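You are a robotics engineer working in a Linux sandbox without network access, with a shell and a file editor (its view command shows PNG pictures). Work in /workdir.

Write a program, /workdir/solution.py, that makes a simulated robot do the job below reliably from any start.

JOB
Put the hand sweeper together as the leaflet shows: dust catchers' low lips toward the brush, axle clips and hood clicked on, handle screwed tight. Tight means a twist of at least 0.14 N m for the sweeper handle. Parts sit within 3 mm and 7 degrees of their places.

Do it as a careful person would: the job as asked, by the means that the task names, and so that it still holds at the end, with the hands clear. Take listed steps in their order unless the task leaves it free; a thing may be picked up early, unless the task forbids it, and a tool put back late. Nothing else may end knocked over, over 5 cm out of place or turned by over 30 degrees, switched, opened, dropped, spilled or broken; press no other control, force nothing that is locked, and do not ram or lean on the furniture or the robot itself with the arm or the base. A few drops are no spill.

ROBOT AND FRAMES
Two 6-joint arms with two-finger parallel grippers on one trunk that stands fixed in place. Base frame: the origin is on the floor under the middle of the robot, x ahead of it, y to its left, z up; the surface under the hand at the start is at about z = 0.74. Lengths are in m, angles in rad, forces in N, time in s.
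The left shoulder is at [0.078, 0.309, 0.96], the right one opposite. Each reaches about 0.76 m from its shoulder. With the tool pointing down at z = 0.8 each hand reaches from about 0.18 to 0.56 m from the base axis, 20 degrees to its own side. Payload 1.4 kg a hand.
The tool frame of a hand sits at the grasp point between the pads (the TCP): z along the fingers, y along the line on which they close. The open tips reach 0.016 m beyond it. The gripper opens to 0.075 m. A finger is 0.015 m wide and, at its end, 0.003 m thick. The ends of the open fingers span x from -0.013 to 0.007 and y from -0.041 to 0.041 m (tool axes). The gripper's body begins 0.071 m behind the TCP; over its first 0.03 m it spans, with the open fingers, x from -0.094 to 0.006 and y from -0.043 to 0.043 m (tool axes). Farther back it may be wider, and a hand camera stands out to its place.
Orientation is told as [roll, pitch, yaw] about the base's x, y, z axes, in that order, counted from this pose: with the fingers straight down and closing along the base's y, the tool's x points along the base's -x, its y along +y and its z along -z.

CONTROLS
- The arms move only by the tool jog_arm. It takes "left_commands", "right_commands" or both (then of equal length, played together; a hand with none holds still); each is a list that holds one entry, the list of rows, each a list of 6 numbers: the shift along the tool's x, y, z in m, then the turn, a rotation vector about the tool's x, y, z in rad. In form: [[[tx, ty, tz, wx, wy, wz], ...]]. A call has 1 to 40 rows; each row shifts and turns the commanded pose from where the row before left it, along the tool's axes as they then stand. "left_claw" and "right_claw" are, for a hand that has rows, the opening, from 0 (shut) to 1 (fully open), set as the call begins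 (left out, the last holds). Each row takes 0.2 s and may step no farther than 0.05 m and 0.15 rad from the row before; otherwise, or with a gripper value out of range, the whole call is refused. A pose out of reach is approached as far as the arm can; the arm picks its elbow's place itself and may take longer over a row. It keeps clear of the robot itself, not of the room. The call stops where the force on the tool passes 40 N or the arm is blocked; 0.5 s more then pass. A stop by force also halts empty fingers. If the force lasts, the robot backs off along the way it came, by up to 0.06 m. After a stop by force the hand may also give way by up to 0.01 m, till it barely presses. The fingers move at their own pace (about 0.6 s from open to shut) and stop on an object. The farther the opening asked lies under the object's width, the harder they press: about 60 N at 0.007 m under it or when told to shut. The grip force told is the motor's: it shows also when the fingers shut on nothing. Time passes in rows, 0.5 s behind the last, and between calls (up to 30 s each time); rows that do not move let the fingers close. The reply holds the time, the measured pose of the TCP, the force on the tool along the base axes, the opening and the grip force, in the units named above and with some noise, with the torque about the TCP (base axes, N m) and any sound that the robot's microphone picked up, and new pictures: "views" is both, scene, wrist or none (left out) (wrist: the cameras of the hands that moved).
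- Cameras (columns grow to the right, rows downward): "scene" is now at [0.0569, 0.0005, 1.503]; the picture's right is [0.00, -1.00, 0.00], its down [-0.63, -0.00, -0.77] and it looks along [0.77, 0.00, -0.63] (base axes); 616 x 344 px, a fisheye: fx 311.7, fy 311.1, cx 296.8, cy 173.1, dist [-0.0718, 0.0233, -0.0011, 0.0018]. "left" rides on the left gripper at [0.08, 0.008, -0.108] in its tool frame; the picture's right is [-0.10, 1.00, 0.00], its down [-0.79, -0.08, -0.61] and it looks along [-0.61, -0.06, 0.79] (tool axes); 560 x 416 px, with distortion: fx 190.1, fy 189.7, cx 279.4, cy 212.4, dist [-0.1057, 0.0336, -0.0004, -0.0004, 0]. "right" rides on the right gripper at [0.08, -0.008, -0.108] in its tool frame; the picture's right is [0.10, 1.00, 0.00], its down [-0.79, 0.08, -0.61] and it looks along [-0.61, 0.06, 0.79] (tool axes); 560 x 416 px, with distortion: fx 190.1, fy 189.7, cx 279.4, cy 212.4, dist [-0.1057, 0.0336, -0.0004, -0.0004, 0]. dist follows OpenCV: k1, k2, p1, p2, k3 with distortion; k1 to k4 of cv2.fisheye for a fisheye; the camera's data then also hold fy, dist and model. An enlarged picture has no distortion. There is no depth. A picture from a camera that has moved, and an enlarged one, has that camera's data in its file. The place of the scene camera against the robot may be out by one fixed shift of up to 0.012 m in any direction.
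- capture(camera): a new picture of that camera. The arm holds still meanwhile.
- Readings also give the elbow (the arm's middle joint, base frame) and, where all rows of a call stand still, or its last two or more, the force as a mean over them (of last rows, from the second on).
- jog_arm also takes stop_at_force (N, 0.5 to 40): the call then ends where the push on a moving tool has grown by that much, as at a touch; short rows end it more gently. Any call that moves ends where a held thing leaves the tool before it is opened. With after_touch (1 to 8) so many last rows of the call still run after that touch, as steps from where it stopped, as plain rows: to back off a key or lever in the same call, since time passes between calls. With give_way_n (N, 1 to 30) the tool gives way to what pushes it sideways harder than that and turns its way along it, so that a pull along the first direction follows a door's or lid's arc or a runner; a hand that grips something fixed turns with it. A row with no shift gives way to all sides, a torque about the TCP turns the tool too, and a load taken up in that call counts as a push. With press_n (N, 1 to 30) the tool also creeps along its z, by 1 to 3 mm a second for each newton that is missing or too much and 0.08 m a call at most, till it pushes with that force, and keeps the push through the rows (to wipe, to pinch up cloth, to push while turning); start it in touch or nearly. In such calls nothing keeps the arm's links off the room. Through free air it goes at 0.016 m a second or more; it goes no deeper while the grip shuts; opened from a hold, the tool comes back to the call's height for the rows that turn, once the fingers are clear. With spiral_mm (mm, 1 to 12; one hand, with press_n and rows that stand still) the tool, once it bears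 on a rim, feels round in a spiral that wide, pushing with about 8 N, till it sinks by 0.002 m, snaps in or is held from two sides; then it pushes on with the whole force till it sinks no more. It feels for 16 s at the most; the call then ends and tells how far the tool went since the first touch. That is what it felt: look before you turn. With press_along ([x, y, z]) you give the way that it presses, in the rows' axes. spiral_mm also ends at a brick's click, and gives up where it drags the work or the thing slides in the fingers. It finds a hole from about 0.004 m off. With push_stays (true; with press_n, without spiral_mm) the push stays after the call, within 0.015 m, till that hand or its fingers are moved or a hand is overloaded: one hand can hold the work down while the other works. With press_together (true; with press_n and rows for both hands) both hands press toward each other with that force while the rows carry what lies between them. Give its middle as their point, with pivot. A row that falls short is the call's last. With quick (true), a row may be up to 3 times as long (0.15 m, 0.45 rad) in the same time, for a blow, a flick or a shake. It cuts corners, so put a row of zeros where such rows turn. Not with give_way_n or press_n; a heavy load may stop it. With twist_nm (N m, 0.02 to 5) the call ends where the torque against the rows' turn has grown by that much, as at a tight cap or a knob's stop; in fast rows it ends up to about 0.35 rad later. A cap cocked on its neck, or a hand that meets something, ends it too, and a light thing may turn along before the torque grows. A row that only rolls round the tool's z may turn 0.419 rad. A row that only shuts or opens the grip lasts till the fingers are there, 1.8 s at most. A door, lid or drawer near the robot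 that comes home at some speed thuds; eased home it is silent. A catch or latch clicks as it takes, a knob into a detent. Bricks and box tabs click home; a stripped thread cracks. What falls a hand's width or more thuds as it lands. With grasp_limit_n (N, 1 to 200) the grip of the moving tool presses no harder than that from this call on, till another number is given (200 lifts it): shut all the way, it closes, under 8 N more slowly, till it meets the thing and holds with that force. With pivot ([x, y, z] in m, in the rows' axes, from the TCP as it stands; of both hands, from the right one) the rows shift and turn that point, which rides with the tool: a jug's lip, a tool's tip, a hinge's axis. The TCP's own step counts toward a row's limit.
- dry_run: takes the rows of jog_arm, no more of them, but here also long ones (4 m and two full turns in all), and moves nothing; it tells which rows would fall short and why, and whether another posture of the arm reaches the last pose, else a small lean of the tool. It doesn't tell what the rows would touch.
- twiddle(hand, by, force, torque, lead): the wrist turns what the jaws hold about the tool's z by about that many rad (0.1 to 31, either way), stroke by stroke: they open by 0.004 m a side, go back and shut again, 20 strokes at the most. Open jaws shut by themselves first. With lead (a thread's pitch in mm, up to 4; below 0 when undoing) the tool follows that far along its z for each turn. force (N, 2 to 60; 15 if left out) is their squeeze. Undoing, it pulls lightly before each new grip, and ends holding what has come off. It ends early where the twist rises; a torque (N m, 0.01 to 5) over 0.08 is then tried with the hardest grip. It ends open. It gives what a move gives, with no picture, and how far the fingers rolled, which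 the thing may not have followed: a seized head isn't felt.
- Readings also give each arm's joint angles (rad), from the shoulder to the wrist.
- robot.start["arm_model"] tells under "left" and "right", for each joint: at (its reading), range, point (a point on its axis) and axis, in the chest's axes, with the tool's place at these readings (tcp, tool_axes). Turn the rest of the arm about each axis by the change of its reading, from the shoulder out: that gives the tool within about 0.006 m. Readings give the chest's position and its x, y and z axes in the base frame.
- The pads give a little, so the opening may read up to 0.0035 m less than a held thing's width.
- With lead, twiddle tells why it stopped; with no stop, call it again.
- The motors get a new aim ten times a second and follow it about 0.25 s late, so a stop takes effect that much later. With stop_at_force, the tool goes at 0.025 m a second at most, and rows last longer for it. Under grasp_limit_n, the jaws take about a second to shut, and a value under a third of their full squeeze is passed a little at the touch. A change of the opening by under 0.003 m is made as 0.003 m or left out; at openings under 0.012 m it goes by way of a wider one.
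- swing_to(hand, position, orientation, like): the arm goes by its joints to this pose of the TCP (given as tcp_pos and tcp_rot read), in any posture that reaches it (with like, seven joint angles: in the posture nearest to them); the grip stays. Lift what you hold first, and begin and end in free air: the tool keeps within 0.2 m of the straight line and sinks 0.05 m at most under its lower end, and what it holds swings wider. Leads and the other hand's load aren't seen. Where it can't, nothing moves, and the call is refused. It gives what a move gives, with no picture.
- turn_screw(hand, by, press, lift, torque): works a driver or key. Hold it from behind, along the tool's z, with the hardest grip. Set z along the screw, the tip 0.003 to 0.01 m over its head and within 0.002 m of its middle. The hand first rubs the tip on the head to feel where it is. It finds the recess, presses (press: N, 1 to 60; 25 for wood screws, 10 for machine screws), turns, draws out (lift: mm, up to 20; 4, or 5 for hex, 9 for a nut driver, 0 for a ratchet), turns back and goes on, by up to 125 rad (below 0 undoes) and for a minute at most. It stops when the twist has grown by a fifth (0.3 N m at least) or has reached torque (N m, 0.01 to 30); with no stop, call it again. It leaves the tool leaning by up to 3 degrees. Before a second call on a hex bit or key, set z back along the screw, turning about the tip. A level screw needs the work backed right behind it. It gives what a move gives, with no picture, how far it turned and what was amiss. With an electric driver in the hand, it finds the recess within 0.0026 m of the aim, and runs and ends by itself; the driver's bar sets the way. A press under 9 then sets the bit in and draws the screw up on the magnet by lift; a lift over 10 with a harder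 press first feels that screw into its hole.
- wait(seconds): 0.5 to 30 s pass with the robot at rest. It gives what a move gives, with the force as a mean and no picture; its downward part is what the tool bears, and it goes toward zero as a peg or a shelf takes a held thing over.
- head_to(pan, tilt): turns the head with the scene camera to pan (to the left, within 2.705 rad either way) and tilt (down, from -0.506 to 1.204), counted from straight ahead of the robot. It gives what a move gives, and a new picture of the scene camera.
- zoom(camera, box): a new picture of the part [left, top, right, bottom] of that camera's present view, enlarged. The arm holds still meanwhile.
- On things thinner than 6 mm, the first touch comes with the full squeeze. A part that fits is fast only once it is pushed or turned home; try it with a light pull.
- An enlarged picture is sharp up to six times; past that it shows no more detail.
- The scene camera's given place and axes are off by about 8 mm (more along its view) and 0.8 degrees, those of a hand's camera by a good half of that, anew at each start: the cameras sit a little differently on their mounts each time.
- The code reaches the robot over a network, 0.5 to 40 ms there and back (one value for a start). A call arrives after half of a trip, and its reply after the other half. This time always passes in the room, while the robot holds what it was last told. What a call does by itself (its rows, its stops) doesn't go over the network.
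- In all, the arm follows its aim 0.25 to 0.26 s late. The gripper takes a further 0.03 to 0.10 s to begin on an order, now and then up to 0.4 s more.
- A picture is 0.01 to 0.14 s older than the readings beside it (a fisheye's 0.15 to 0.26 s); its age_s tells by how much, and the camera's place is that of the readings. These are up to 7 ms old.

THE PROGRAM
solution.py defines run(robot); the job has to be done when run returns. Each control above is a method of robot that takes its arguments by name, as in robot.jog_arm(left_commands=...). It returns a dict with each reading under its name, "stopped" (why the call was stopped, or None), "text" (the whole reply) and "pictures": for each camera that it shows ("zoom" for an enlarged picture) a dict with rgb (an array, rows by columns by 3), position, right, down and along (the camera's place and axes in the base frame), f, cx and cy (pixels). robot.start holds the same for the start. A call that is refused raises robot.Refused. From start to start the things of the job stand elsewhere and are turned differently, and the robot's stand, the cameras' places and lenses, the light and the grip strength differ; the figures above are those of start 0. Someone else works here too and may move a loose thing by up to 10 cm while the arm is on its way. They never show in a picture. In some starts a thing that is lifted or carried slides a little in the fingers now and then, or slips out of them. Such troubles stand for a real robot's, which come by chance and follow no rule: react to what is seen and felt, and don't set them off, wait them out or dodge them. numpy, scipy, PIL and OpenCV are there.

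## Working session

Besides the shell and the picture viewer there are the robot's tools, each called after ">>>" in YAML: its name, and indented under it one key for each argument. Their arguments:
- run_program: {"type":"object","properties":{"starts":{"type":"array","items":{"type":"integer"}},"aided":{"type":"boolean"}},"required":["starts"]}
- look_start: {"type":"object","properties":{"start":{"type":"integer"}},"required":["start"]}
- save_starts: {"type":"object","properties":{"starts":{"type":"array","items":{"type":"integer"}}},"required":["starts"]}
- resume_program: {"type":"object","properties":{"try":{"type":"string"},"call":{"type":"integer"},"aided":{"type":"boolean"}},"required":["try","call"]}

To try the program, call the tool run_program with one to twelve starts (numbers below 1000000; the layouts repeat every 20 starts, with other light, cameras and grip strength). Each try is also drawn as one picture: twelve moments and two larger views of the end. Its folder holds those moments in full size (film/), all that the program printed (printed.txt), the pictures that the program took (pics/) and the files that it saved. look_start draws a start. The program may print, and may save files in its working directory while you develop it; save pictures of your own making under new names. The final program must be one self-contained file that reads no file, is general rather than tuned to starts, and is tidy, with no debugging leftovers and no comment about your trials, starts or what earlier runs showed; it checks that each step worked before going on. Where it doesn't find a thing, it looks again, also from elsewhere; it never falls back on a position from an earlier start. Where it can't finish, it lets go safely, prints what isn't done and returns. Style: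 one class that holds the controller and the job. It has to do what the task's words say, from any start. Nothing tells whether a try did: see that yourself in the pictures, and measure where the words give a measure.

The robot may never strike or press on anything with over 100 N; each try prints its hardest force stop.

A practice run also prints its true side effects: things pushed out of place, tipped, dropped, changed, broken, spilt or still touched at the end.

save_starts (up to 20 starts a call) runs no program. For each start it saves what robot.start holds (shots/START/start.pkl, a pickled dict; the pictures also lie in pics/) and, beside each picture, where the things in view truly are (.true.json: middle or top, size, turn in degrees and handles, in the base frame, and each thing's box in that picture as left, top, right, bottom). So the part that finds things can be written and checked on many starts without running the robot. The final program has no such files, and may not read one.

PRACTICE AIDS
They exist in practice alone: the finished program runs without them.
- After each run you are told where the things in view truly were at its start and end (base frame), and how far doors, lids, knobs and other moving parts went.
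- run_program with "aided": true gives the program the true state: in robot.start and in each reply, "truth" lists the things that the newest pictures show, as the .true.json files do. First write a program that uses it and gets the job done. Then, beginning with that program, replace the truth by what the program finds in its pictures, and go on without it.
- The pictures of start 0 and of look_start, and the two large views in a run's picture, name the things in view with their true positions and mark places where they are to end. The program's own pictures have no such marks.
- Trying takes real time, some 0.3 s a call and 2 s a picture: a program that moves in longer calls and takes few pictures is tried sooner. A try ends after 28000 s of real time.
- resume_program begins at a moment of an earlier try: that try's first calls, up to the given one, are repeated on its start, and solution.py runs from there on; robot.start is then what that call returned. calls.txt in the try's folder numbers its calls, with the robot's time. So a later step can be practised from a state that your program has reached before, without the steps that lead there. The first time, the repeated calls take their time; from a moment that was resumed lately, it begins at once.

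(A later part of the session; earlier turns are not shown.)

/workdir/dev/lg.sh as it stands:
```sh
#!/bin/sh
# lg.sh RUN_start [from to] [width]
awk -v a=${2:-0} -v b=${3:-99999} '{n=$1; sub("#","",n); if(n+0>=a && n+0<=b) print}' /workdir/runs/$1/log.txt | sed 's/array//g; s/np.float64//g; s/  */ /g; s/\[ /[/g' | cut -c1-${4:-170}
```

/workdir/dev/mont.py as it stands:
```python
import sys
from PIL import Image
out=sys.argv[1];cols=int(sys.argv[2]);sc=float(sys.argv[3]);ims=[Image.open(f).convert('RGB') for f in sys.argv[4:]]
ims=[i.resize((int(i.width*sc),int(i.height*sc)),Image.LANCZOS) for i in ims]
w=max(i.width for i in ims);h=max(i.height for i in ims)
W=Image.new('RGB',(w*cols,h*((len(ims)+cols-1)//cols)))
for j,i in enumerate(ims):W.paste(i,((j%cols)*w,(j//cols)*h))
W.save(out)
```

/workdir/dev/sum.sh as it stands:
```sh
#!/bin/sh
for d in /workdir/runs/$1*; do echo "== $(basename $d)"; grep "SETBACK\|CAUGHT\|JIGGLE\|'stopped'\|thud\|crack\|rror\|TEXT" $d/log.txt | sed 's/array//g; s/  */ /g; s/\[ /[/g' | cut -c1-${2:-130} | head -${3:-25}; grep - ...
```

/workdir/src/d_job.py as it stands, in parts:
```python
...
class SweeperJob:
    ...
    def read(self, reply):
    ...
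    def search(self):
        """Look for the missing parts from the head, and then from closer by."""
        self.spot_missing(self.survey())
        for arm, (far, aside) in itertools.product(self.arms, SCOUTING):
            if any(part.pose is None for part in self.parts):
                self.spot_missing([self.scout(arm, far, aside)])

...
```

>>> run_program:
  starts: [41,42,43,44,45,46,47,49,51,52,55,57]

```text
start 41: the program ran to its end; ended at 1069 s after 524 calls; force stops 0; side effects: none; picture: runs/046_start41/film.png
truly, at the start (base frame, m): brush roller middle [0.352, -0.117, 0.769], turned 0.0 degrees; sweeper wheel middle [0.362, 0.238, 0.769], turned 0.0 degrees; sweeper wheel middle [0.362, 0.178, 0.769], turned 0.0 degrees; sweeper wheel middle [0.362, 0.118, 0.769], turned 0.0 degrees; sweeper wheel middle [0.362, 0.058, 0.769], turned 0.0 degrees; brush comb middle [0.417, -0.117, 0.769], turned -90.0 degrees; brush comb middle [0.457, -0.117, 0.769], turned -90.0 degrees; dust catcher middle [0.321, 0.41, 0.772], turned -112.0 degrees; dust catcher middle [0.422, 0.423, 0.772], turned -90.0 degrees; axle clip middle [0.507, -0.097, 0.768], turned 0.0 degrees; axle clip middle [0.557, -0.097, 0.768], turned 0.0 degrees; sweeper hood middle [0.544, 0.423, 0.777], turned -90.0 degrees; sweeper handle middle [0.597, -0.217, 0.82], turned -90.0 degrees; sweeper work board middle [0.472, 0.148, 0.756], turned -90.0 degrees; sweeper frame middle [0.512, 0.148, 0.766], turned -90.0 degrees
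truly, at the end (base frame, m): dust catcher middle [0.461, 0.148, 0.776], turned -90.0 degrees; dust catcher middle [0.563, 0.148, 0.776], turned 90.0 degrees; sweeper hood middle [0.512, 0.148, 0.799], turned -90.0 degrees; sweeper handle middle [0.512, 0.148, 0.883], turned -32.0 degrees
The sweeper is put together.

start 42: the program ran to its end; ended at 1211 s after 574 calls; force stops 0; side effects: none; picture: runs/046_start42/film.png
truly, at the start (base frame, m): brush roller middle [0.402, -0.117, 0.769], turned 0.0 degrees; sweeper wheel middle [0.411, 0.238, 0.769], turned 0.0 degrees; sweeper wheel middle [0.412, 0.178, 0.769], turned 0.0 degrees; sweeper wheel middle [0.412, 0.118, 0.769], turned 0.0 degrees; sweeper wheel middle [0.412, 0.058, 0.769], turned 0.0 degrees; brush comb middle [0.467, -0.117, 0.769], turned -90.0 degrees; brush comb middle [0.507, -0.117, 0.769], turned -90.0 degrees; dust catcher middle [0.4, 0.423, 0.772], turned -90.0 degrees; dust catcher middle [0.472, 0.423, 0.772], turned -90.0 degrees; axle clip middle [0.566, -0.064, 0.759], turned -24.0 degrees; axle clip middle [0.661, -0.092, 0.753], turned -168.0 degrees; sweeper hood middle [0.594, 0.423, 0.777], turned -90.0 degrees; sweeper handle middle [0.647, -0.217, 0.82], turned -90.0 degrees; sweeper work board middle [0.522, 0.148, 0.756], turned -90.0 degrees
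truly, at the end (base frame, m): dust catcher middle [0.613, 0.148, 0.776], turned 90.0 degrees; dust catcher middle [0.51, 0.148, 0.776], turned -90.0 degrees; sweeper hood middle [0.562, 0.148, 0.799], turned -90.0 degrees; sweeper handle middle [0.562, 0.148, 0.883], turned -30.0 degrees
The sweeper is put together.

start 43: the program ran to its end; ended at 1034 s after 522 calls; force stops 0; side effects: none; picture: runs/046_start43/film.png
truly, at the start (base frame, m): brush roller middle [0.302, -0.117, 0.769], turned 0.0 degrees; sweeper wheel middle [0.311, 0.238, 0.769], turned 0.0 degrees; sweeper wheel middle [0.312, 0.178, 0.769], turned 0.0 degrees; sweeper wheel middle [0.312, 0.118, 0.769], turned 0.0 degrees; sweeper wheel middle [0.312, 0.058, 0.769], turned 0.0 degrees; brush comb middle [0.367, -0.117, 0.769], turned -90.0 degrees; brush comb middle [0.407, -0.117, 0.769], turned -90.0 degrees; dust catcher middle [0.3, 0.423, 0.772], turned -90.0 degrees; dust catcher middle [0.372, 0.423, 0.772], turned -90.0 degrees; axle clip middle [0.565, 0.071, 0.753], turned 176.0 degrees; axle clip middle [0.557, -0.122, 0.753], turned 26.0 degrees; sweeper hood middle [0.494, 0.423, 0.777], turned -90.0 degrees; sweeper handle middle [0.547, -0.217, 0.82], turned -90.0 degrees; sweeper work board middle [0.422, 0.148, 0.756], turned -90.0 degrees; sweeper frame middle [0.462, 0.148, 0.766], turned -90.0 degrees; hand sweeper leaflet middle [0.726, -0.119, 0.873], turned -90.0 degrees
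truly, at the end (base frame, m): dust catcher middle [0.514, 0.148, 0.776], turned 90.0 degrees; dust catcher middle [0.411, 0.148, 0.776], turned -90.0 degrees; sweeper hood middle [0.462, 0.148, 0.799], turned -90.0 degrees; sweeper handle middle [0.462, 0.148, 0.883], turned -46.0 degrees
The sweeper is put together.

start 44: the program ran to its end; ended at 726 s after 340 calls; force stops 0; side effects: none; picture: runs/046_start44/film.png
truly, at the start (base frame, m): brush roller middle [0.352, -0.117, 0.769], turned 0.0 degrees; sweeper wheel middle [0.362, 0.238, 0.769], turned 0.0 degrees; sweeper wheel middle [0.362, 0.178, 0.769], turned 0.0 degrees; sweeper wheel middle [0.362, 0.118, 0.769], turned 0.0 degrees; sweeper wheel middle [0.362, 0.058, 0.769], turned 0.0 degrees; brush comb middle [0.417, -0.117, 0.769], turned -90.0 degrees; brush comb middle [0.457, -0.117, 0.769], turned -90.0 degrees; dust catcher middle [0.356, 0.359, 0.772], turned 96.0 degrees; dust catcher middle [0.418, 0.453, 0.772], turned 89.0 degrees; axle clip middle [0.35, -0.004, 0.753], turned 91.0 degrees; axle clip middle [0.587, -0.123, 0.753], turned 25.0 degrees; sweeper hood middle [0.544, 0.423, 0.777], turned -90.0 degrees; sweeper handle middle [0.597, -0.217, 0.82], turned -90.0 degrees; sweeper work board middle [0.472, 0.148, 0.756], turned -90.0 degrees; sweeper frame middle [0.512, 0.148, 0.766], turned -90.0 degrees
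truly, at the end (base frame, m): brush roller middle [0.511, 0.148, 0.77], turned 0.0 degrees; sweeper wheel middle [0.548, 0.241, 0.77], turned 0.0 degrees; sweeper wheel middle [0.475, 0.241, 0.77], turned 0.0 degrees; sweeper wheel middle [0.547, 0.054, 0.77], turned 0.0 degrees; sweeper wheel middle [0.476, 0.054, 0.77], turned 0.0 degrees; brush comb middle [0.417, -0.117, 0.769], turned -90.0 degrees; brush comb middle [0.457, -0.117, 0.769], turned -90.0 degrees; dust catcher middle [0.356, 0.359, 0.772], turned 96.0 degrees; dust catcher middle [0.418, 0.453, 0.772], turned 89.0 degrees; axle clip middle [0.35, -0.004, 0.753], turned 91.0 degrees; axle clip middle [0.512, 0.229, 0.788], turned -90.0 degrees; sweeper hood middle [0.544, 0.423, 0.777], turned -90.0 degrees; sweeper handle middle [0.597, -0.217, 0.82], turned -90.0 degrees; sweeper work board middle [0.472, 0.148, 0.756], turned -90.0 degrees; sweeper frame middle [0.512, 0.148, 0.766], turned -90.0 degrees; staff t-shirt middle [0.769, 0.254, 0.786], its own corners (two of the hem, then the upper outer ends) [[0.671, 0.296, 0.742], [0.702, 0.278, 0.741], [0.671, 0.215, 0.771], [0.673, 0.228, 0.744]], the middle of its top edge [0.827, 0.233, 0.819], 12% lying open
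gave up

start 45: the program ran to its end; ended at 1069 s after 533 calls; force stops 0; side effects: none; picture: runs/046_start45/film.png
truly, at the start (base frame, m): brush roller middle [0.352, -0.117, 0.769], turned 0.0 degrees; sweeper wheel middle [0.362, 0.238, 0.769], turned 0.0 degrees; sweeper wheel middle [0.362, 0.178, 0.769], turned 0.0 degrees; sweeper wheel middle [0.362, 0.118, 0.769], turned 0.0 degrees; sweeper wheel middle [0.362, 0.058, 0.769], turned 0.0 degrees; brush comb middle [0.417, -0.117, 0.769], turned -90.0 degrees; brush comb middle [0.457, -0.117, 0.769], turned -90.0 degrees; dust catcher middle [0.324, 0.412, 0.772], turned 116.0 degrees; dust catcher middle [0.422, 0.423, 0.772], turned -90.0 degrees; axle clip middle [0.535, -0.104, 0.753], turned -131.0 degrees; axle clip middle [0.445, -0.002, 0.753], turned 95.0 degrees; sweeper hood middle [0.544, 0.423, 0.777], turned -90.0 degrees; sweeper handle middle [0.597, -0.217, 0.82], turned -90.0 degrees; sweeper work board middle [0.472, 0.148, 0.756], turned -90.0 degrees; sweeper frame middle [0.512, 0.148, 0.766], turned -90.0 degrees
truly, at the end (base frame, m): brush roller middle [0.512, 0.149, 0.77], turned 0.0 degrees; sweeper wheel middle [0.549, 0.242, 0.77], turned -1.0 degrees; sweeper wheel middle [0.477, 0.242, 0.77], turned 0.0 degrees; sweeper wheel middle [0.548, 0.054, 0.77], turned 0.0 degrees; dust catcher middle [0.563, 0.147, 0.776], turned 90.0 degrees; dust catcher middle [0.461, 0.149, 0.776], turned -90.0 degrees; axle clip middle [0.512, 0.067, 0.788], turned -90.0 degrees; axle clip middle [0.513, 0.229, 0.788], turned -90.0 degrees; sweeper hood middle [0.512, 0.148, 0.799], turned -90.0 degrees; sweeper handle middle [0.512, 0.148,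 0.883], turned -32.0 degrees
The sweeper is put together.

start 46: the program ran to its end; ended at 1121 s after 558 calls; force stops 0; side effects: none; picture: runs/046_start46/film.png
truly, at the start (base frame, m): brush roller middle [0.352, -0.117, 0.769], turned 0.0 degrees; sweeper wheel middle [0.362, 0.238, 0.769], turned 0.0 degrees; sweeper wheel middle [0.362, 0.178, 0.769], turned 0.0 degrees; sweeper wheel middle [0.362, 0.118, 0.769], turned 0.0 degrees; sweeper wheel middle [0.362, 0.058, 0.769], turned 0.0 degrees; brush comb middle [0.417, -0.117, 0.769], turned -90.0 degrees; brush comb middle [0.457, -0.117, 0.769], turned -90.0 degrees; dust catcher middle [0.338, 0.497, 0.772], turned -100.0 degrees; dust catcher middle [0.422, 0.423, 0.772], turned -90.0 degrees; axle clip middle [0.507, -0.097, 0.768], turned 0.0 degrees; axle clip middle [0.59, -0.038, 0.754], turned -137.0 degrees; sweeper hood middle [0.544, 0.423, 0.777], turned -90.0 degrees; sweeper handle middle [0.597, -0.217, 0.82], turned -90.0 degrees; sweeper work board middle [0.472, 0.148, 0.756], turned -90.0 degrees; sweeper frame middle [0.512, 0.148, 0.766], turned -90.0 degrees
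truly, at the end (base frame, m): dust catcher middle [0.563, 0.148, 0.776], turned 90.0 degrees; dust catcher middle [0.461, 0.148, 0.776], turned -90.0 degrees; sweeper hood middle [0.512, 0.148, 0.799], turned -90.0 degrees; sweeper handle middle [0.512, 0.148, 0.883], turned -30.0 degrees
The sweeper is put together.

start 47: the program ran to its end; ended at 1245 s after 636 calls; force stops 0; side effects: none; picture: runs/046_start47/film.png
truly, at the start (base frame, m): brush roller middle [0.352, -0.167, 0.769], turned 0.0 degrees; sweeper wheel middle [0.362, 0.188, 0.769], turned 0.0 degrees; sweeper wheel middle [0.362, 0.128, 0.769], turned 0.0 degrees; sweeper wheel middle [0.362, 0.068, 0.769], turned 0.0 degrees; sweeper wheel middle [0.362, 0.008, 0.769], turned 0.0 degrees; brush comb middle [0.417, -0.167, 0.769], turned -90.0 degrees; brush comb middle [0.457, -0.167, 0.769], turned -90.0 degrees; dust catcher middle [0.332, 0.329, 0.772], turned -103.0 degrees; dust catcher middle [0.422, 0.373, 0.772], turned -90.0 degrees; axle clip middle [0.507, -0.147, 0.768], turned 0.0 degrees; axle clip middle [0.582, -0.153, 0.753], turned 46.0 degrees; sweeper hood middle [0.544, 0.373, 0.777], turned -90.0 degrees; sweeper handle middle [0.597, -0.267, 0.82], turned -90.0 degrees; sweeper work board middle [0.472, 0.098, 0.756], turned -90.0 degrees; sweeper frame middle [0.512, 0.098, 0.766], turned -90.0 degrees
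truly, at the end (base frame, m): sweeper hood middle [0.512, 0.099, 0.799], turned -90.0 degrees; sweeper handle middle [0.512, 0.099, 0.883], turned -46.0 degrees
The sweeper is put together.

start 49: the program ran to its end; ended at 1106 s after 549 calls; force stops 0; side effects: none; picture: runs/046_start49/film.png
truly, at the start (base frame, m): brush roller middle [0.352, -0.117, 0.769], turned 0.0 degrees; sweeper wheel middle [0.362, 0.238, 0.769], turned 0.0 degrees; sweeper wheel middle [0.362, 0.178, 0.769], turned 0.0 degrees; sweeper wheel middle [0.362, 0.118, 0.769], turned 0.0 degrees; sweeper wheel middle [0.362, 0.058, 0.769], turned 0.0 degrees; brush comb middle [0.417, -0.117, 0.769], turned -90.0 degrees; brush comb middle [0.457, -0.117, 0.769], turned -90.0 degrees; dust catcher middle [0.326, 0.475, 0.772], turned -75.0 degrees; dust catcher middle [0.422, 0.423, 0.772], turned -90.0 degrees; axle clip middle [0.507, -0.097, 0.768], turned 0.0 degrees; axle clip middle [0.615, -0.077, 0.753], turned -33.0 degrees; sweeper hood middle [0.544, 0.423, 0.777], turned -90.0 degrees; sweeper handle middle [0.597, -0.217, 0.82], turned -90.0 degrees; sweeper work board middle [0.472, 0.148, 0.756], turned -90.0 degrees; sweeper frame middle [0.512, 0.148, 0.766], turned -90.0 degrees
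truly, at the end (base frame, m): dust catcher middle [0.563, 0.148, 0.776], turned 90.0 degrees; dust catcher middle [0.462, 0.148, 0.776], turned -90.0 degrees; sweeper hood middle [0.512, 0.148, 0.799], turned -90.0 degrees; sweeper handle middle [0.512, 0.148, 0.883], turned -30.0 degrees
The sweeper is put together.

start 51: the program ran to its end; ended at 1391 s after 654 calls; force stops 0; side effects: none; picture: runs/046_start51/film.png
truly, at the start (base frame, m): brush roller middle [0.352, -0.167, 0.769], turned 0.0 degrees; sweeper wheel middle [0.362, 0.188, 0.769], turned 0.0 degrees; sweeper wheel middle [0.362, 0.128, 0.769], turned 0.0 degrees; sweeper wheel middle [0.362, 0.068, 0.769], turned 0.0 degrees; sweeper wheel middle [0.362, 0.008, 0.769], turned 0.0 degrees; brush comb middle [0.417, -0.167, 0.769], turned -90.0 degrees; brush comb middle [0.457, -0.167, 0.769], turned -90.0 degrees; dust catcher middle [0.35, 0.373, 0.772], turned -90.0 degrees; dust catcher middle [0.422, 0.373, 0.772], turned -90.0 degrees; axle clip middle [0.507, -0.147, 0.768], turned 0.0 degrees; axle clip middle [0.548, -0.049, 0.753], turned -97.0 degrees; sweeper hood middle [0.547, 0.443, 0.777], turned 94.0 degrees; sweeper handle middle [0.597, -0.267, 0.82], turned -90.0 degrees; sweeper work board middle [0.472, 0.098, 0.756], turned -90.0 degrees; sweeper frame middle [0.512, 0.098, 0.766], turned -90.0 degrees
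truly, at the end (base frame, m): brush roller middle [0.512, 0.099, 0.77], turned 0.0 degrees; sweeper wheel middle [0.549, 0.192, 0.77], turned -1.0 degrees; brush comb middle [0.537, 0.098, 0.783], turned -90.0 degrees; dust catcher middle [0.564, 0.098, 0.776], turned 90.0 degrees; axle clip middle [0.513, 0.179, 0.788], turned -90.0 degrees; sweeper hood middle [0.512, 0.098, 0.799], turned 90.0 degrees; sweeper handle middle [0.512, 0.098, 0.883], turned -60.0 degrees
The sweeper is put together.

start 52: the program ran to its end; ended at 1282 s after 654 calls; force stops 0; side effects: none; picture: runs/046_start52/film.png
truly, at the start (base frame, m): brush roller middle [0.302, -0.117, 0.769], turned 0.0 degrees; sweeper wheel middle [0.311, 0.238, 0.769], turned 0.0 degrees; sweeper wheel middle [0.312, 0.178, 0.769], turned 0.0 degrees; sweeper wheel middle [0.312, 0.118, 0.769], turned 0.0 degrees; sweeper wheel middle [0.312, 0.058, 0.769], turned 0.0 degrees; brush comb middle [0.367, -0.117, 0.769], turned -90.0 degrees; brush comb middle [0.407, -0.117, 0.769], turned -90.0 degrees; dust catcher middle [0.289, 0.507, 0.772], turned -92.0 degrees; dust catcher middle [0.372, 0.423, 0.772], turned -90.0 degrees; axle clip middle [0.258, -0.01, 0.75], turned -180.0 degrees; axle clip middle [0.507, -0.097, 0.768], turned 0.0 degrees; sweeper hood middle [0.494, 0.423, 0.777], turned -90.0 degrees; sweeper handle middle [0.547, -0.217, 0.82], turned -90.0 degrees; sweeper work board middle [0.422, 0.148, 0.756], turned -90.0 degrees; sweeper frame middle [0.462, 0.148, 0.766], turned -90.0 degrees
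truly, at the end (base frame, m): sweeper hood middle [0.462, 0.149, 0.799], turned -90.0 degrees; sweeper handle middle [0.462, 0.149, 0.883], turned -46.0 degrees
The sweeper is put together.

start 55: the program ran to its end; ended at 1168 s after 563 calls; force stops 0; side effects: none; picture: runs/046_start55/film.png
truly, at the start (base frame, m): brush roller middle [0.302, -0.167, 0.769], turned 0.0 degrees; sweeper wheel middle [0.311, 0.188, 0.769], turned 0.0 degrees; sweeper wheel middle [0.312, 0.128, 0.769], turned 0.0 degrees; sweeper wheel middle [0.312, 0.068, 0.769], turned 0.0 degrees; sweeper wheel middle [0.312, 0.008, 0.769], turned 0.0 degrees; brush comb middle [0.367, -0.167, 0.769], turned -90.0 degrees; brush comb middle [0.407, -0.167, 0.769], turned -90.0 degrees; dust catcher middle [0.255, 0.306, 0.771], turned -84.0 degrees; dust catcher middle [0.372, 0.373, 0.772], turned -90.0 degrees; axle clip middle [0.569, -0.132, 0.753], turned 175.0 degrees; axle clip middle [0.484, -0.105, 0.757], turned -176.0 degrees; sweeper hood middle [0.494, 0.373, 0.777], turned -90.0 degrees; sweeper handle middle [0.547, -0.267, 0.82], turned -90.0 degrees; sweeper work board middle [0.422, 0.098, 0.756], turned -90.0 degrees; sweeper frame middle [0.462, 0.098, 0.766], turned -90.0 degrees
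truly, at the end (base frame, m): dust catcher middle [0.411, 0.098, 0.776], turned -90.0 degrees; dust catcher middle [0.513, 0.098, 0.776], turned 90.0 degrees; sweeper hood middle [0.462, 0.099, 0.799], turned -90.0 degrees; sweeper handle middle [0.462, 0.099, 0.883], turned -61.0 degrees
The sweeper is put together.

start 57: the program ran to its end; ended at 1074 s after 511 calls; force stops 0; side effects: none; picture: runs/046_start57/film.png
truly, at the start (base frame, m): brush roller middle [0.302, -0.117, 0.769], turned 0.0 degrees; sweeper wheel middle [0.311, 0.238, 0.769], turned 0.0 degrees; sweeper wheel middle [0.312, 0.178, 0.769], turned 0.0 degrees; sweeper wheel middle [0.312, 0.118, 0.769], turned 0.0 degrees; sweeper wheel middle [0.312, 0.058, 0.769], turned 0.0 degrees; brush comb middle [0.367, -0.117, 0.769], turned -90.0 degrees; brush comb middle [0.407, -0.117, 0.769], turned -90.0 degrees; dust catcher middle [0.255, 0.5, 0.771], turned -105.0 degrees; dust catcher middle [0.372, 0.423, 0.772], turned -90.0 degrees; axle clip middle [0.48, -0.13, 0.753], turned 31.0 degrees; axle clip middle [0.507, -0.097, 0.768], turned 0.0 degrees; sweeper hood middle [0.494, 0.423, 0.777], turned -90.0 degrees; sweeper handle middle [0.547, -0.217, 0.82], turned -90.0 degrees; sweeper work board middle [0.422, 0.148, 0.756], turned -90.0 degrees; sweeper frame middle [0.462, 0.148, 0.766], turned -90.0 degrees
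truly, at the end (base frame, m): sweeper hood middle [0.462, 0.148, 0.799], turned -90.0 degrees; sweeper handle middle [0.342, 0.15, 0.816], turned -45.0 degrees; sweeper work board middle [0.422, 0.148, 0.756], turned -90.0 degrees; sweeper frame middle [0.462, 0.148, 0.766], turned -90.0 degrees; staff t-shirt middle [0.718, 0.255, 0.786], its own corners (two of the hem, then the upper outer ends) [[0.621, 0.296, 0.742], [0.652, 0.279, 0.741], [0.621, 0.215, 0.771], [0.623, 0.229, 0.744]], the middle of its top edge [0.777, 0.233, 0.819], 12% lying open; hand sweeper leaflet middle [0.745, -0.132, 0.873], turned -86.0 degrees
gave up
```

```bash
cd /workdir; dev/sum.sh 046 120 22
```

```text
== 046_start41
#271 t550 CAUGHT dust catcher l 39 from [-5.3 1.6 29.6 0.9 1. -0.1] to [-0.2 1.6 22.9 1.1 0.2 0.1] push 3.5 [[-5.3, 1.6,
#292 t579 CAUGHT dust catcher l 41 from [-4. 1.4 28.4 -0.1 0.8 0.1] to [2.5 0.1 21.7 -0.3 -0.2 0. ] push 3.5 [[-4.0, 1.4
The sweeper is put together.
== 046_start42
#214 t421 SETBACK the axle clip is not where it was
 #283 jog_arm {'stopped': 'stopped in row 2 (left hand): the arm was blocked; the commanded pose is now the measured one
The sweeper is put together.
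== 046_start43
#279 t527 CAUGHT dust catcher l 10 from [-1.1 0.3 36.6 0.2 0.5 0. ] to [2.2 -1.9 21.2 0.1 0.7 0. ] push 3.5 [[-1.1, 0.3,
The sweeper is put together.
== 046_start44
#175 t325 SETBACK the fingers do not get down to the axle clip
#250 t496 SETBACK no axle clip is found within reach
#268 t538 SETBACK no axle clip is found within reach
#286 t584 SETBACK no axle clip is found within reach
#304 t630 SETBACK no axle clip is found within reach
#322 t677 SETBACK no axle clip is found within reach
#340 t726 SETBACK no axle clip is found within reach
gave up
== 046_start45
#195 t373 CAUGHT axle clip l 10 from [-2. 0.5 16.3 -0.2 0.6 0.2] to [1.2 -0.1 6.8 -0.3 0.5 0.1] push 3.5 [[-2.0, 0.5, -0
#255 t478 CAUGHT axle clip l 20 from [-1.4 0.8 19.6 0.5 0.2 0. ] to [1.5 -1. 7.3 0.4 0.2 0.1] push 3.5 [[-1.0, 0.3, 0.3]
The sweeper is put together.
== 046_start46
#180 t376 CAUGHT axle clip l 10 from [0.4 -0.1 19.5 -0.2 -0.1 0. ] to [1.5 -0.4 6.4 -0.2 0.3 0. ] push 3.5 [[-0.6, -0.2,
#194 t392 CAUGHT axle clip l 10 from [0.4 0.4 21. -0.2 -0.1 0. ] to [1.6 0.6 7. -0. 0.4 0. ] push 3.5 [[1.1, 0.3, 1.7], 
#255 t502 CAUGHT axle clip r 39 from [-1.3 -0.9 19.7 -0.3 0.4 -0.2] to [1.3 1.8 5.5 -0.1 0.2 -0. ] push 3.5 [[-0.5, -0.0
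The sweeper is put together.
== 046_start47
#353 t681 CAUGHT brush comb r 54 from [-1.9 -1.2 22.9 -0.5 1. -0.2] to [1. 2.4 14.8 0.3 0.5 -0.1] push 3.5 [[-1.9, -1.2,
#396 t745 CAUGHT brush comb r 51 from [-0.7 -0.3 26.9 -0.4 0.8 0.1] to [1.1 2.8 16.3 0.3 0.6 -0.1] push 3.5 [[-0.8, -0.5
#440 t822 SETBACK the frame is not seen well enough
#458 t856 SETBACK the frame is not seen well enough
#477 t890 SETBACK the frame is not seen well enough
#495 t922 SETBACK the frame is not seen well enough
The sweeper is put together.
== 046_start49
#158 t293 SETBACK the fingers missed the axle clip
#257 t500 CAUGHT dust catcher l 40 from [-2.7 0.6 37.9 0.7 1. 0.1] to [0.3 0.6 23.2 0.8 1.1 0.1] push 3.5 [[-2.7, 0.6, -
#274 t529 CAUGHT dust catcher l 41 from [-4.7 1.7 32.1 0.4 1.1 -0.1] to [3.1 0.5 23.3 0.1 0. 0.1] push 3.5 [[-4.7, 1.7, 
#373 t704 CAUGHT brush comb l 51 from [-0.1 1.5 30.4 0.5 0.7 0.3] to [3.6 -2.1 3.8 0.2 0.7 -0.3] push 8 [[1.2, 0.6, 0.6]
The sweeper is put together.
== 046_start51
#275 t545 CAUGHT dust catcher l 47 from [-5.2 2.4 42.9 0.7 1. -0.2] to [1.3 2.1 27.1 0.8 0.3 0. ] push 3.5 [[-0.2, 1.9, 
#422 t801 CAUGHT hood l 19 from [-3.6 1.2 18. 0.6 0.7 0.2] to [1.7 -0.6 4.5 0.5 0.3 0.2] push 3.5 [[-1.2, 0.0, -2.3], [-
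#468 t869 CAUGHT handle r 54 from [4.8 4.2 31.2 0.6 -1.4 0. ] to [5.3 4.9 10.4 -0.1 -0.6 0.1] push 3.5 [[5.9, 5.1, 4.2],
#580 t1178 SETBACK the handle does not come tight
The sweeper is put together.
== 046_start52
#156 t304 SETBACK the axle clip lies otherwise than it seemed
#201 t402 CAUGHT axle clip l 9 from [-1.5 0.7 18.9 -0.2 0.3 0. ] to [2.3 0.2 6.8 -0.2 0.2 0.2] push 3.5 [[-2.4, 0.6, -1.
#229 t441 SETBACK the fingers do not get down to the axle clip
#238 t458 SETBACK the right arm stopped: row 1 (row 1: the arm would meet the robot's body; short by 0.004 m and 0.017 r
#250 t479 SETBACK the fingers do not get down to the axle clip
#260 t499 SETBACK the fingers do not get down to the axle clip
#270 t520 SETBACK the fingers do not get down to the axle clip
#362 t692 CAUGHT dust catcher l 31 from [-2. 0.5 39.3 -0.2 0.4 0.1] to [-0.8 0.9 25.9 0.1 0.8 0.1] push 3.5 [[2.2, -0.1,
#399 t762 CAUGHT dust catcher l 9 from [-0.3 0.3 39.3 0.3 0.2 0. ] to [-0.8 0.2 26.1 0.5 1.1 -0. ] push 3.5 [[2.1, -0.8,
#559 t1038 CAUGHT handle r 52 from [3.2 3.9 27.1 0.6 -0.9 -0. ] to [3. 4.9 11.4 0.2 -0.2 -0.2] push 3.5 [[4.9, 5.6, 5.0]
The sweeper is put together.
== 046_start55
#182 t368 CAUGHT axle clip l 10 from [-0.5 0.1 18.8 -0. -0. -0. ] to [2. -0.4 5.6 0.1 0. -0. ] push 3.5 [[0.5, -0.1, -0.
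#319 t644 CAUGHT dust catcher l 19 from [5. -2.9 37.1 -0.2 -1.1 0. ] to [3.2 -3.3 27.2 -0.5 -0.2 -0.5] push 3.5 [[5.0, -
#332 t674 SETBACK the dust catcher cannot be lined up in this grip
The sweeper is put together.
== 046_start57
#231 t428 SETBACK the dust catcher lies otherwise than it seemed
#416 t759 SETBACK the handle cannot be lined up in this grip
#439 t824 SETBACK no handle is found within reach
#457 t887 SETBACK no handle is found within reach
#475 t948 SETBACK no handle is found within reach
#493 t1011 SETBACK no handle is found within reach
#511 t1074 SETBACK no handle is found within reach
gave up
```

```bash
cd /workdir; dev/lg.sh 046_start44 165 290 190 | grep -v "look \|frame \|load " | head -60
```

```text
#167 t301 refit axle clip [(0.22, 228)] [105.11 -276.48 5.35 96.18 0.03 115.04] by [0. 0. 0. 0. 0. 0.]
#167 t301 find axle clip [(0.23, 225), (0.32, 325), (0.26, 306), (0.63, 128), (0.22, 192), (0.28, 197), (0.83, 198), (0.84, 210), (0.82, 206), (0.85, 210), (0.84, 210), (0.66, 183), (0.85, 2
#171 t318 refit axle clip [(0.8, 299)] [71.03 -228.34 5.09 95.37 0.18 114.6 ] by [0.17 0.31 -0.15 -0.04 -0.54 -0.34]
#175 t325 SETBACK the fingers do not get down to the axle clip
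#175 t325 == checkpoint recover
#180 t331 spotted [('axle clip', None)]
#182 t343 spotted [('axle clip', None)]
#184 t346 spotted [('axle clip', None)]
#186 t350 spotted [('axle clip', None)]
#189 t360 spotted [('axle clip', None)]
#191 t363 spotted [('axle clip', None)]
#193 t370 spotted [('axle clip', None)]
#193 t370 plan axle clip ((30.1), 'right', 'pull', ([22.24, -192.87, 5.09, 95.37, 0.18, 97.94])) cpu 4.4
#193 t370 PULL right axle clip [71.03 -228.34 5.09 95.37 0.18 114.6 ] tool [96.21 -242.19 20.01 0. -32. 23.04] [-56.29 32.5 0. ] to [22.24 -192.87 5.09 95.37 0.18 97.94]
#195 t380 find axle clip [(0.84, 262), (0.83, 263), (0.84, 264), (0.84, 263)] [70.87 -228.34 5.22 95.92 0.22 114.63]
#199 t385 refit axle clip [(0.82, 273)] [70.82 -228.23 5.23 95.35 0.35 114.42] by [-0.05 0.11 0.01 0.12 -0.57 -0.21]
#203 t394 find axle clip [(0.09, 248), (0.08, 271), (0.1, 271), (0.91, 214), (0.88, 251), (0.91, 220), (0.87, 251), (0.88, 251), (0.48, 263), (0.39, 282), (0.4, 300), (0.66, 165), (0.47, 223
#203 t394 plan axle clip (10.3, 'right', 'pass', ([-59.8 , -148.51, 119.31, 48.48, 24.7 , 125.93])) cpu 1.1
#203 t394 PICK right axle clip [45.12 -213.26 5.21 95.98 -0.03 78.05] tool [6.36 -19.92 75.87]
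#205 t417 find axle clip [(0.96, 142), (0.98, 138), (0.96, 141), (0.97, 138)] [44.9 -213.23 5.27 96.35 -0.13 78.18]
#207 t422 refit axle clip [(0.95, 126)] [44.89 -213.72 5.66 96.17 -0.03 78.15] by [-0.02 -0.49 0.38 -0.13 -0.15 -0.04]
#210 t428 GRIP miss [-1.95 1.17 0.69 0.22 0.08 -0.26]
#213 t431 plan axle clip (9.6, 'right', 'pass', ([-59.24, -148.53, 119.24, 48.31, 24.73, 125.9 ])) cpu 0.2
#222 t455 GRIP miss [0.17 -1.14 0.62 0.24 -0.25 -0.26]
#223 t456 LET GO at [-103.05 -148.49 116.61 48.57 24.25 126.76] F [1.73 0.71 -0.3 ]
#228 t466 plan axle clip (0.6, 'left', 'put', ([39.97, 80.94, 28.04, -0.02, -0.02, -179.97])) cpu 0.1
#243 t488 PRESS from [0.06 80.85 29.32 0.23 -1.03 -179.97]
 #246 jog_arm {'heard': 'snap'}
#247 t493 pressed [[-0.0, -0.0, 14.0], [-2.0, -1.0, 18.0], [-2.0, -0.0, 24.0], [-4.0, 1.0, 0.0]] [0.55 82.06 28.26 -0.1 -0.81 -179.87]
#247 t493 SUNK axle clip l 19 from [-1.9 -0.1 18.5 -0.4 0.5 0. ] to [0.6 1.1 0.3 0.1 0.8 0.1] push 0 [[-2.0, 0.1, -0.9], [3.5, -0.4, 0.5], [4.1, -0.8, 2.6], [0.8, 0.1, -0.7], [0.1, -0.2, 2.3
#247 t493 LET GO at [0.55 82.06 28.26 -0.1 -0.81 -179.87] F [-3.6 0.8 0.2]
#250 t496 == checkpoint axle clip
#250 t496 SETBACK no axle clip is found within reach
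#250 t496 == checkpoint recover
#255 t503 spotted [('axle clip', None)]
#257 t513 spotted [('axle clip', None)]
#259 t515 spotted [('axle clip', None)]
#261 t519 spotted [('axle clip', None)]
#264 t529 spotted [('axle clip', None)]
#266 t532 spotted [('axle clip', None)]
#268 t538 spotted [('axle clip', None)]
#268 t538 SETBACK no axle clip is found within reach
#268 t538 == checkpoint recover
#273 t547 spotted [('axle clip', None)]
#275 t557 spotted [('axle clip', None)]
#277 t560 spotted [('axle clip', None)]
#279 t564 spotted [('axle clip', None)]
#282 t573 spotted [('axle clip', None)]
#284 t576 spotted [('axle clip', None)]
#286 t584 spotted [('axle clip', None)]
#286 t584 SETBACK no axle clip is found within reach
#286 t584 == checkpoint recover
```

```bash
cd /workdir; dev/lg.sh 046_start57 395 445 190 | head -50
```

```text
#396 t734 GRIP miss [-0.21 -1.34 0.78 0.13 0.14 -0.2 ]
#400 t736 look right [(0.91, 96)] at [120.49 -365.36 102.97] surprise [-0.68 0.84 -1.18 -0.02 0.09 0.13]
#400 t736 look right [(0.91, 96)] at [120.49 -365.36 102.97] surprise [-1.08 0.74 -1.28 0.07 0.05 0.04]
#400 t736 load [(0.89, 81)] in frame [89.45 -365.33 34.51 0.07 -2.42 0.04] by [2.8 0.03 0.55 0.12 -1.59 -0.01] op 26.0
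#400 t736 plan handle (0.0, 'right', 'put', ([39.04, 0.06, 73.45, 0.02, 0.02, 44.93])) cpu 0.3
#402 t744 look right [(0.77, 141)] at [41.35 -2.86 168.63] surprise [4.37 -0.95 -2.12 -0.25 0.11 -0.31]
#402 t744 load [(0.8, 81)] in frame [5.89 0.66 99.87 0.11 -0.31 44.66] by [0.23 0.05 0. 0.03 -0.15 0.01] op 26.0
#404 t746 look right [(0.83, 187)] at [35.89 -0.64 162.41] surprise [-1.53 -1.01 0.72 -0.24 -0.05 0.05]
#404 t746 frame [39.01 0.15 0.31 0.01 0.03 -0.2 ]
#404 t746 load [(0.75, 81)] in frame [0.77 3.16 93.74 0.08 -0.7 45.26] by [0.04 0.05 0.01 0.02 -0.01 0. ] op 26.0
#406 t748 look right [(0.82, 188)] at [35.68 -0.23 160.34] surprise [-0.57 -0.53 0.38 0.08 -0.05 -0.15]
#406 t748 frame [39.01 0.17 0.29 0.01 0.03 -0.22]
#406 t748 load [(0.71, 80)] in frame [0.76 3.96 91.72 0.21 -1.05 45.21] by [0.04 0.03 -0.01 0.02 -0.01 0. ] op 26.0
#408 t750 look right [(0.81, 190)] at [35.57 -0.26 160.11] surprise [-0.37 -0.39 0.05 0.13 0.01 -0.12]
#408 t750 frame [39.02 0.18 0.28 0.01 0.03 -0.21]
#408 t750 load [(0.72, 79)] in frame [0.64 3.93 91.49 0.21 -1.04 45.19] by [0.02 -0. -0.01 -0.01 -0.01 0. ] op 26.0
#410 t752 look right [(0.82, 190)] at [35.51 -0.27 159.95] surprise [-0.38 -0.69 -0.56 0.05 0.01 -0.14]
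#410 t752 frame [39.04 0.2 0.26 0.01 0.03 -0.2 ]
#410 t752 load [(0.73, 79)] in frame [0.56 3.86 91.34 0.2 -1. 45.19] by [0.01 -0.01 -0.01 -0.02 0. 0. ] op 26.0
#412 t755 look right [(0.81, 190)] at [35.45 -0.42 159.71] surprise [-0.62 -0.38 -0.38 0.13 0.04 -0.01]
#412 t755 frame [39.05 0.22 0.25 0.01 0.03 -0.2 ]
#412 t755 load [(0.73, 79)] in frame [0.47 3.63 91.11 0.18 -0.94 45.16] by [0.01 -0.01 0.01 -0.02 0. 0. ] op 26.0
#416 t759 SETBACK the handle cannot be lined up in this grip
#416 t759 == checkpoint recover
#418 t765 LET GO at [-119.13 1.33 2.25 0.16 -2.34 44.95] F [-0.1 0.3 0.4]
#426 t776 spotted [('handle', None)]
#428 t788 look left [(0.83, 139)] at [58.1 268.19 168.83] surprise [-1.47 -1.71 -0.56 -0.15 0.16 -0.26]
#428 t788 spotted [('handle', None)]
#430 t794 look left [(0.91, 260)] at [-60.77 269.78 171.36] surprise [-0.79 0.33 0.15 -0.09 -0.05 0.22]
#430 t794 spotted [('handle', None)]
#432 t801 look left [(0.89, 355)] at [-19.57 58.44 168.16] surprise [0.34 -1.09 0.25 0.08 -0.02 -0.23]
#432 t801 spotted [('handle', None)]
#435 t816 look right [(0.95, 211)] at [57.73 -268.71 169.99] surprise [-1.29 2.5 1.43 0.63 -0.04 -0.2 ]
#435 t816 spotted [('handle', None)]
#437 t820 look right [(0.91, 391)] at [-62.37 -270.99 165.85] surprise [-0.78 0.26 -2.76 0.17 -0.19 0.03]
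#437 t820 spotted [('handle', None)]
#439 t824 look right [(0.84, 379)] at [-17.76 -61.38 169.66] surprise [2.31 -1.21 -0.28 -0.23 -0.03 -0.39]
#439 t824 spotted [('handle', None)]
#439 t824 SETBACK no handle is found within reach
#439 t824 == checkpoint recover
#444 t839 spotted [('handle', None)]
```

```bash
cd /workdir; cat dev/tr3.py; python3 dev/tr3.py 046_start57 401 417 1; ls runs/046_start44/ov | tr '\n' ' ' | cut -c1-900
```

```text
import pickle,sys,numpy as np
np.set_printoptions(precision=0,suppress=True,linewidth=200)
T=pickle.load(open(f'/workdir/runs/{sys.argv[1]}/trace.pkl','rb'));last={}
for n,side,rows,goal,joints,lead,lags,aim,F,op,tq in T:
    if int(sys.argv[2])<=n<=int(sys.argv[3]):
        f=lambda v:' '.join(f'{x*1e3:4.0f}' for x in v)
        print(n,side[0],f'{rows:2d}','moved',f(joints-last.get(side,joints)),'| aim-q',f(aim-joints),'| F',F, '| lags',f(lags[0]),'/',f(lags[1]) if len(sys.argv)>4 else '')
    last[side]=joints
401 r 25 moved  641  247 -742  517  124   72 | aim-q    9    7    6  -28    5    9 | F [-0. -1. -0.] | lags   -9  -10   -9  -11   -7   -5 /    8   14    5    6    8    6
403 r  2 moved    8    0   35  -45    1   -4 | aim-q    7   -8   12  -24    5   -3 | F [4. 3. 0.] | lags   -9  -10   -9  -11   -7   -5 /    8   14    5    6    8    6
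405 r  1 moved    0    1   13  -19    1   -2 | aim-q    1    6    1  -10    4   -7 | F [-1. -1. -0.] | lags   -9  -10   -9   -9   -7   -5 /    8   14    7    6    8    6
407 r  1 moved    0   -0    2   -1   -1   -1 | aim-q   -2    8   -3   -9    5   -7 | F [-1. -1. -1.] | lags   -9  -10   -9   -9   -7   -5 /    8   14    7    6    8    6
409 r  1 moved    0    0    0   -0    1   -0 | aim-q   -3    8    0  -10    5   -6 | F [0. 0. 0.] | lags   -9  -10   -9   -9   -7   -5 /    8   14    7    6    8    6
411 r  1 moved    0    0    0    1   -2   -1 | aim-q   -3    7    1  -12    8   -5 | F [-0.  0.  1.] | lags   -9  -10   -9   -9   -7   -5 /    8   14    7    6    8    6
413 r  1 moved    0   -1    1   -7   -8    2 | aim-q   -0   -7    0  -20   -3    6 | F [1. 2. 0.] | lags   -9  -10   -9   -9   -7   -5 /    8   14    7    6    8    6
414 r  1 moved    0   -1    1   -3    4    0 | aim-q    1   -5   -7  -18    5    8 | F [ 0. -0. -1.] | lags   -9  -10   -9   -9   -7   -5 /    8   14    7    6    8    6
415 r  1 moved    0    1   -1   -5   -2    4 | aim-q    2   -7   -6  -16   -5    5 | F [-0.  0.  0.] | lags   -9  -10   -9   -9   -7   -5 /    8   14    7    6    8    6
416 r  1 moved    0    1   -2   -6   -0   -4 | aim-q    2   -7   -4  -15    1   -3 | F [-2. -2. -1.] | lags   -9  -10   -9   -9   -7   -5 /    8   14    7    6    8    6
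417 r 12 moved  226 -150  490 -331 -182 -137 | aim-q    8   12    3  -19   -9   -3 | F [-0. -0.  1.] | lags   -9  -10   -9   -9   -7   -5 /    8   14    7    6    8    6
0004.jpg 0004.pkl 0005.jpg 0005.pkl 0011.jpg 0011.pkl 0014.jpg 0014.pkl 0016.jpg 0016.pkl 0019.jpg 0019.pkl 0025.jpg 0025.pkl 0027.jpg 0027.pkl 0029.jpg 0029.pkl 0044.jpg 0044.pkl 0046.jpg 0046.pkl 0048.jpg 0048.pkl 0053.jpg 0053.pkl 0055.jpg 0055.pkl 0057.jpg 0057.pkl 0075.jpg 0075.pkl 0077.jpg 0077.pkl 0079.jpg 0079.pkl 0084.jpg 0084.pkl 0086.jpg 0086.pkl 0088.jpg 0088.pkl 0100.jpg 0100.pkl 0102.jpg 0102.pkl 0106.jpg 0106.pkl 0110.jpg 0110.pkl 0112.jpg 0112.pkl 0114.jpg 0114.pkl 0130.jpg 0130.pkl 0132.jpg 0132.pkl 0136.jpg 0136.pkl 0140.jpg 0140.pkl 0142.jpg 0142.pkl 0144.jpg 0144.pkl 0160.jpg 0160.pkl 0163.jpg 0163.pkl 0167.jpg 0167.pkl 0171.jpg 0171.pkl 0179.jpg 0179.pkl 0180.jpg 0180.pkl 0182.jpg 0182.pkl 0184.jpg 0184.pkl 0186.jpg 0186.pkl 0189.jpg 0189.pkl 0191.jpg 0191.pkl 0193.jpg 0193.pkl 0195.jpg 0195.pkl 0199.jpg 0199.pkl 0203.jpg 0203.pkl 0205.jpg 0205.pkl 0207.jpg 0207.pkl 
```

```bash
cd /workdir; cat > /tmp/w.py <<'EOF'
import pickle,glob,re,numpy as np
np.set_printoptions(precision=1,suppress=True,linewidth=200)
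for d in sorted(glob.glob('/workdir/runs/04[46]_*')):
    try:T=pickle.load(open(d+'/trace.pkl','rb'))
    except Exception: continue
    L=open(d+'/log.txt').read().split('\n')
    out=[]
    for kind in ('hood','handle'):
        a=[int(l.split()[0][1:]) for l in L if f'plan {kind} ' in l and "'put'" in l]
        b=[int(l.split()[0][1:]) for l in L if re.search(f'(SUNK|CAUGHT) {kind}',l)]
        if len(a)<2 or not b: continue
        rows=[];last=None
        for n,side,r,goal,joints,lead,lags,aim,F,op,tq in T:
            if a[1]-3<=n<b[0]-5 and last is not None and last[0]==side:
                mv=joints-last[1];bear=aim-goal-lead
                if abs(bear[3])>0.003: rows.append((mv[3]*1e3,(aim-joints)[3]*1e3,bear[3]*1e3,lags[0][3]*1e3,lags[1][3]*1e3))
            last=(side,joints)
        rows=np.array(rows)
        if len(rows)==0: continue
        # the aim-q range in which the joint stood still
        neg=rows[rows[:,0]<-2.5];pos=rows[rows[:,0]>2.5]
        out.append(f"{kind} bear {np.median(rows[:,2]):.0f} neg {neg[:,1].round()} pos {pos[:,1].round()} lags {rows[0,3]:.0f} {rows[0,4]:.0f}")
    print(d[-7:],' || '.join(out)[:230])
EOF
python3 /tmp/w.py
```

```text
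start22 hood bear -14 neg [-21. -15. -15. -12. -13. -10.] pos [-11.  -5.] lags -10 3 || handle bear -19 neg [-24. -18. -19.] pos [  4. -23.] lags -9 5
start26 hood bear -4 neg [-22. -15.  -6.] pos [-10.  -4.] lags -10 6 || handle bear -17 neg [-15.] pos [-3. -8.] lags -6 7
start28 
start29 hood bear -14 neg [ -1. -10.  -9.  -9.] pos [] lags -6 9 || handle bear -17 neg [-30. -10. -16.] pos [ 10. -13.] lags -12 6
start30 hood bear -4 neg [-10.] pos [] lags -9 4 || handle bear -17 neg [-29. -20. -18. -11.] pos [ -6. -11.] lags -8 5
start33 hood bear -13 neg [-16. -22. -17. -12. -14. -16.] pos [-6.] lags -10 7 || handle bear -17 neg [-12.] pos [ -3. -14.] lags -9 9
start34 hood bear -6 neg [-18. -25.] pos [ -4. -16.] lags -10 6 || handle bear -16 neg [-12. -11. -11.] pos [  3. -17. -19.] lags -7 7
start35 hood bear -3 neg [-1.] pos [ 5. -7.] lags -9 4 || handle bear -15 neg [-24.  -7.] pos [ -4. -21. -20.] lags -13 4
start36 hood bear -8 neg [-14. -29. -17.  -9.] pos [ -5. -16.] lags -6 4 || handle bear -18 neg [-16. -21.] pos [  2. -14.] lags -11 2
start38 
start39 hood bear -4 neg [-5. -7. -4.] pos [] lags -9 8 || handle bear -16 neg [-24. -12. -15. -20.] pos [  3. -25.  -8.] lags -15 7
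start40 hood bear -4 neg [-15.  -6.   1.  -7.  -1.] pos [-5.] lags -7 6 || handle bear -17 neg [-20.] pos [  2. -19.] lags -9 5
start41 hood bear -11 neg [-19. -18. -19.] pos [  5. -23.] lags -8 6 || handle bear -17 neg [-24. -19. -10. -13. -15.] pos [ -3. -10.] lags -9 7
start42 hood bear -14 neg [-25. -22. -16. -19. -17.] pos [-6.] lags -10 9 || handle bear -19 neg [-9.] pos [ -3. -25.] lags -12 5
start43 hood bear -4 neg [-0. -5.] pos [] lags -10 5 || handle bear -18 neg [-20. -16.] pos [ -6. -13.] lags -13 5
start44 
start45 hood bear -9 neg [-22. -15. -21. -15.] pos [-10. -24.] lags -10 8 || handle bear -18 neg [-43. -21. -18.] pos [  1. -20.] lags -9 6
start46 hood bear -4 neg [-33. -21. -19. -21. -19.] pos [  1. -23.] lags -10 7 || handle bear -16 neg [-13. -11. -11.] pos [ -6. -12. -17.] lags -9 5
start47 hood bear -4 neg [ -8.  -4. -10.  -5.  -2.  -8.  -5. -15.   0. -10.] pos [ 9. -0. -0. -4. -8.  3. -0.  0.  1.] lags -7 5 || handle bear -16 neg [-28. -24. -16.] pos [  6. -15.] lags -11 6
start49 hood bear -3 neg [-12.  -5.  -2.] pos [] lags -12 4 || handle bear -17 neg [-5.] pos [  1. -19.  -7.  -6. -17.] lags -9 7
start51 hood bear -6 neg [-21.] pos [  2. -22. -10.  -8.] lags -6 9 || handle bear -18 neg [-36. -12. -17. -11.] pos [  3. -17.] lags -9 7
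start52 hood bear 5 neg [-4. -6.  1.  4. -6.] pos [ 8. -1.  2.] lags -9 7 || handle bear -19 neg [-31. -20. -18. -17. -17.] pos [ -2. -24.] lags -8 8
start55 hood bear -4 neg [-10.  -0.  -6.  -5.  -0.] pos [-5.] lags -6 6 || handle bear -16 neg [-16. -15. -17.] pos [  3. -11.] lags -12 6
start57 hood bear -9 neg [ -4. -12.] pos [] lags -6 7
```

```bash
cd /workdir; python3 dev/mont.py /tmp/m.jpg 3 0.62 runs/046_start44/ov/{0004,0005,0189,0191,0193,0264}.jpg
```

```text
(no output)
```

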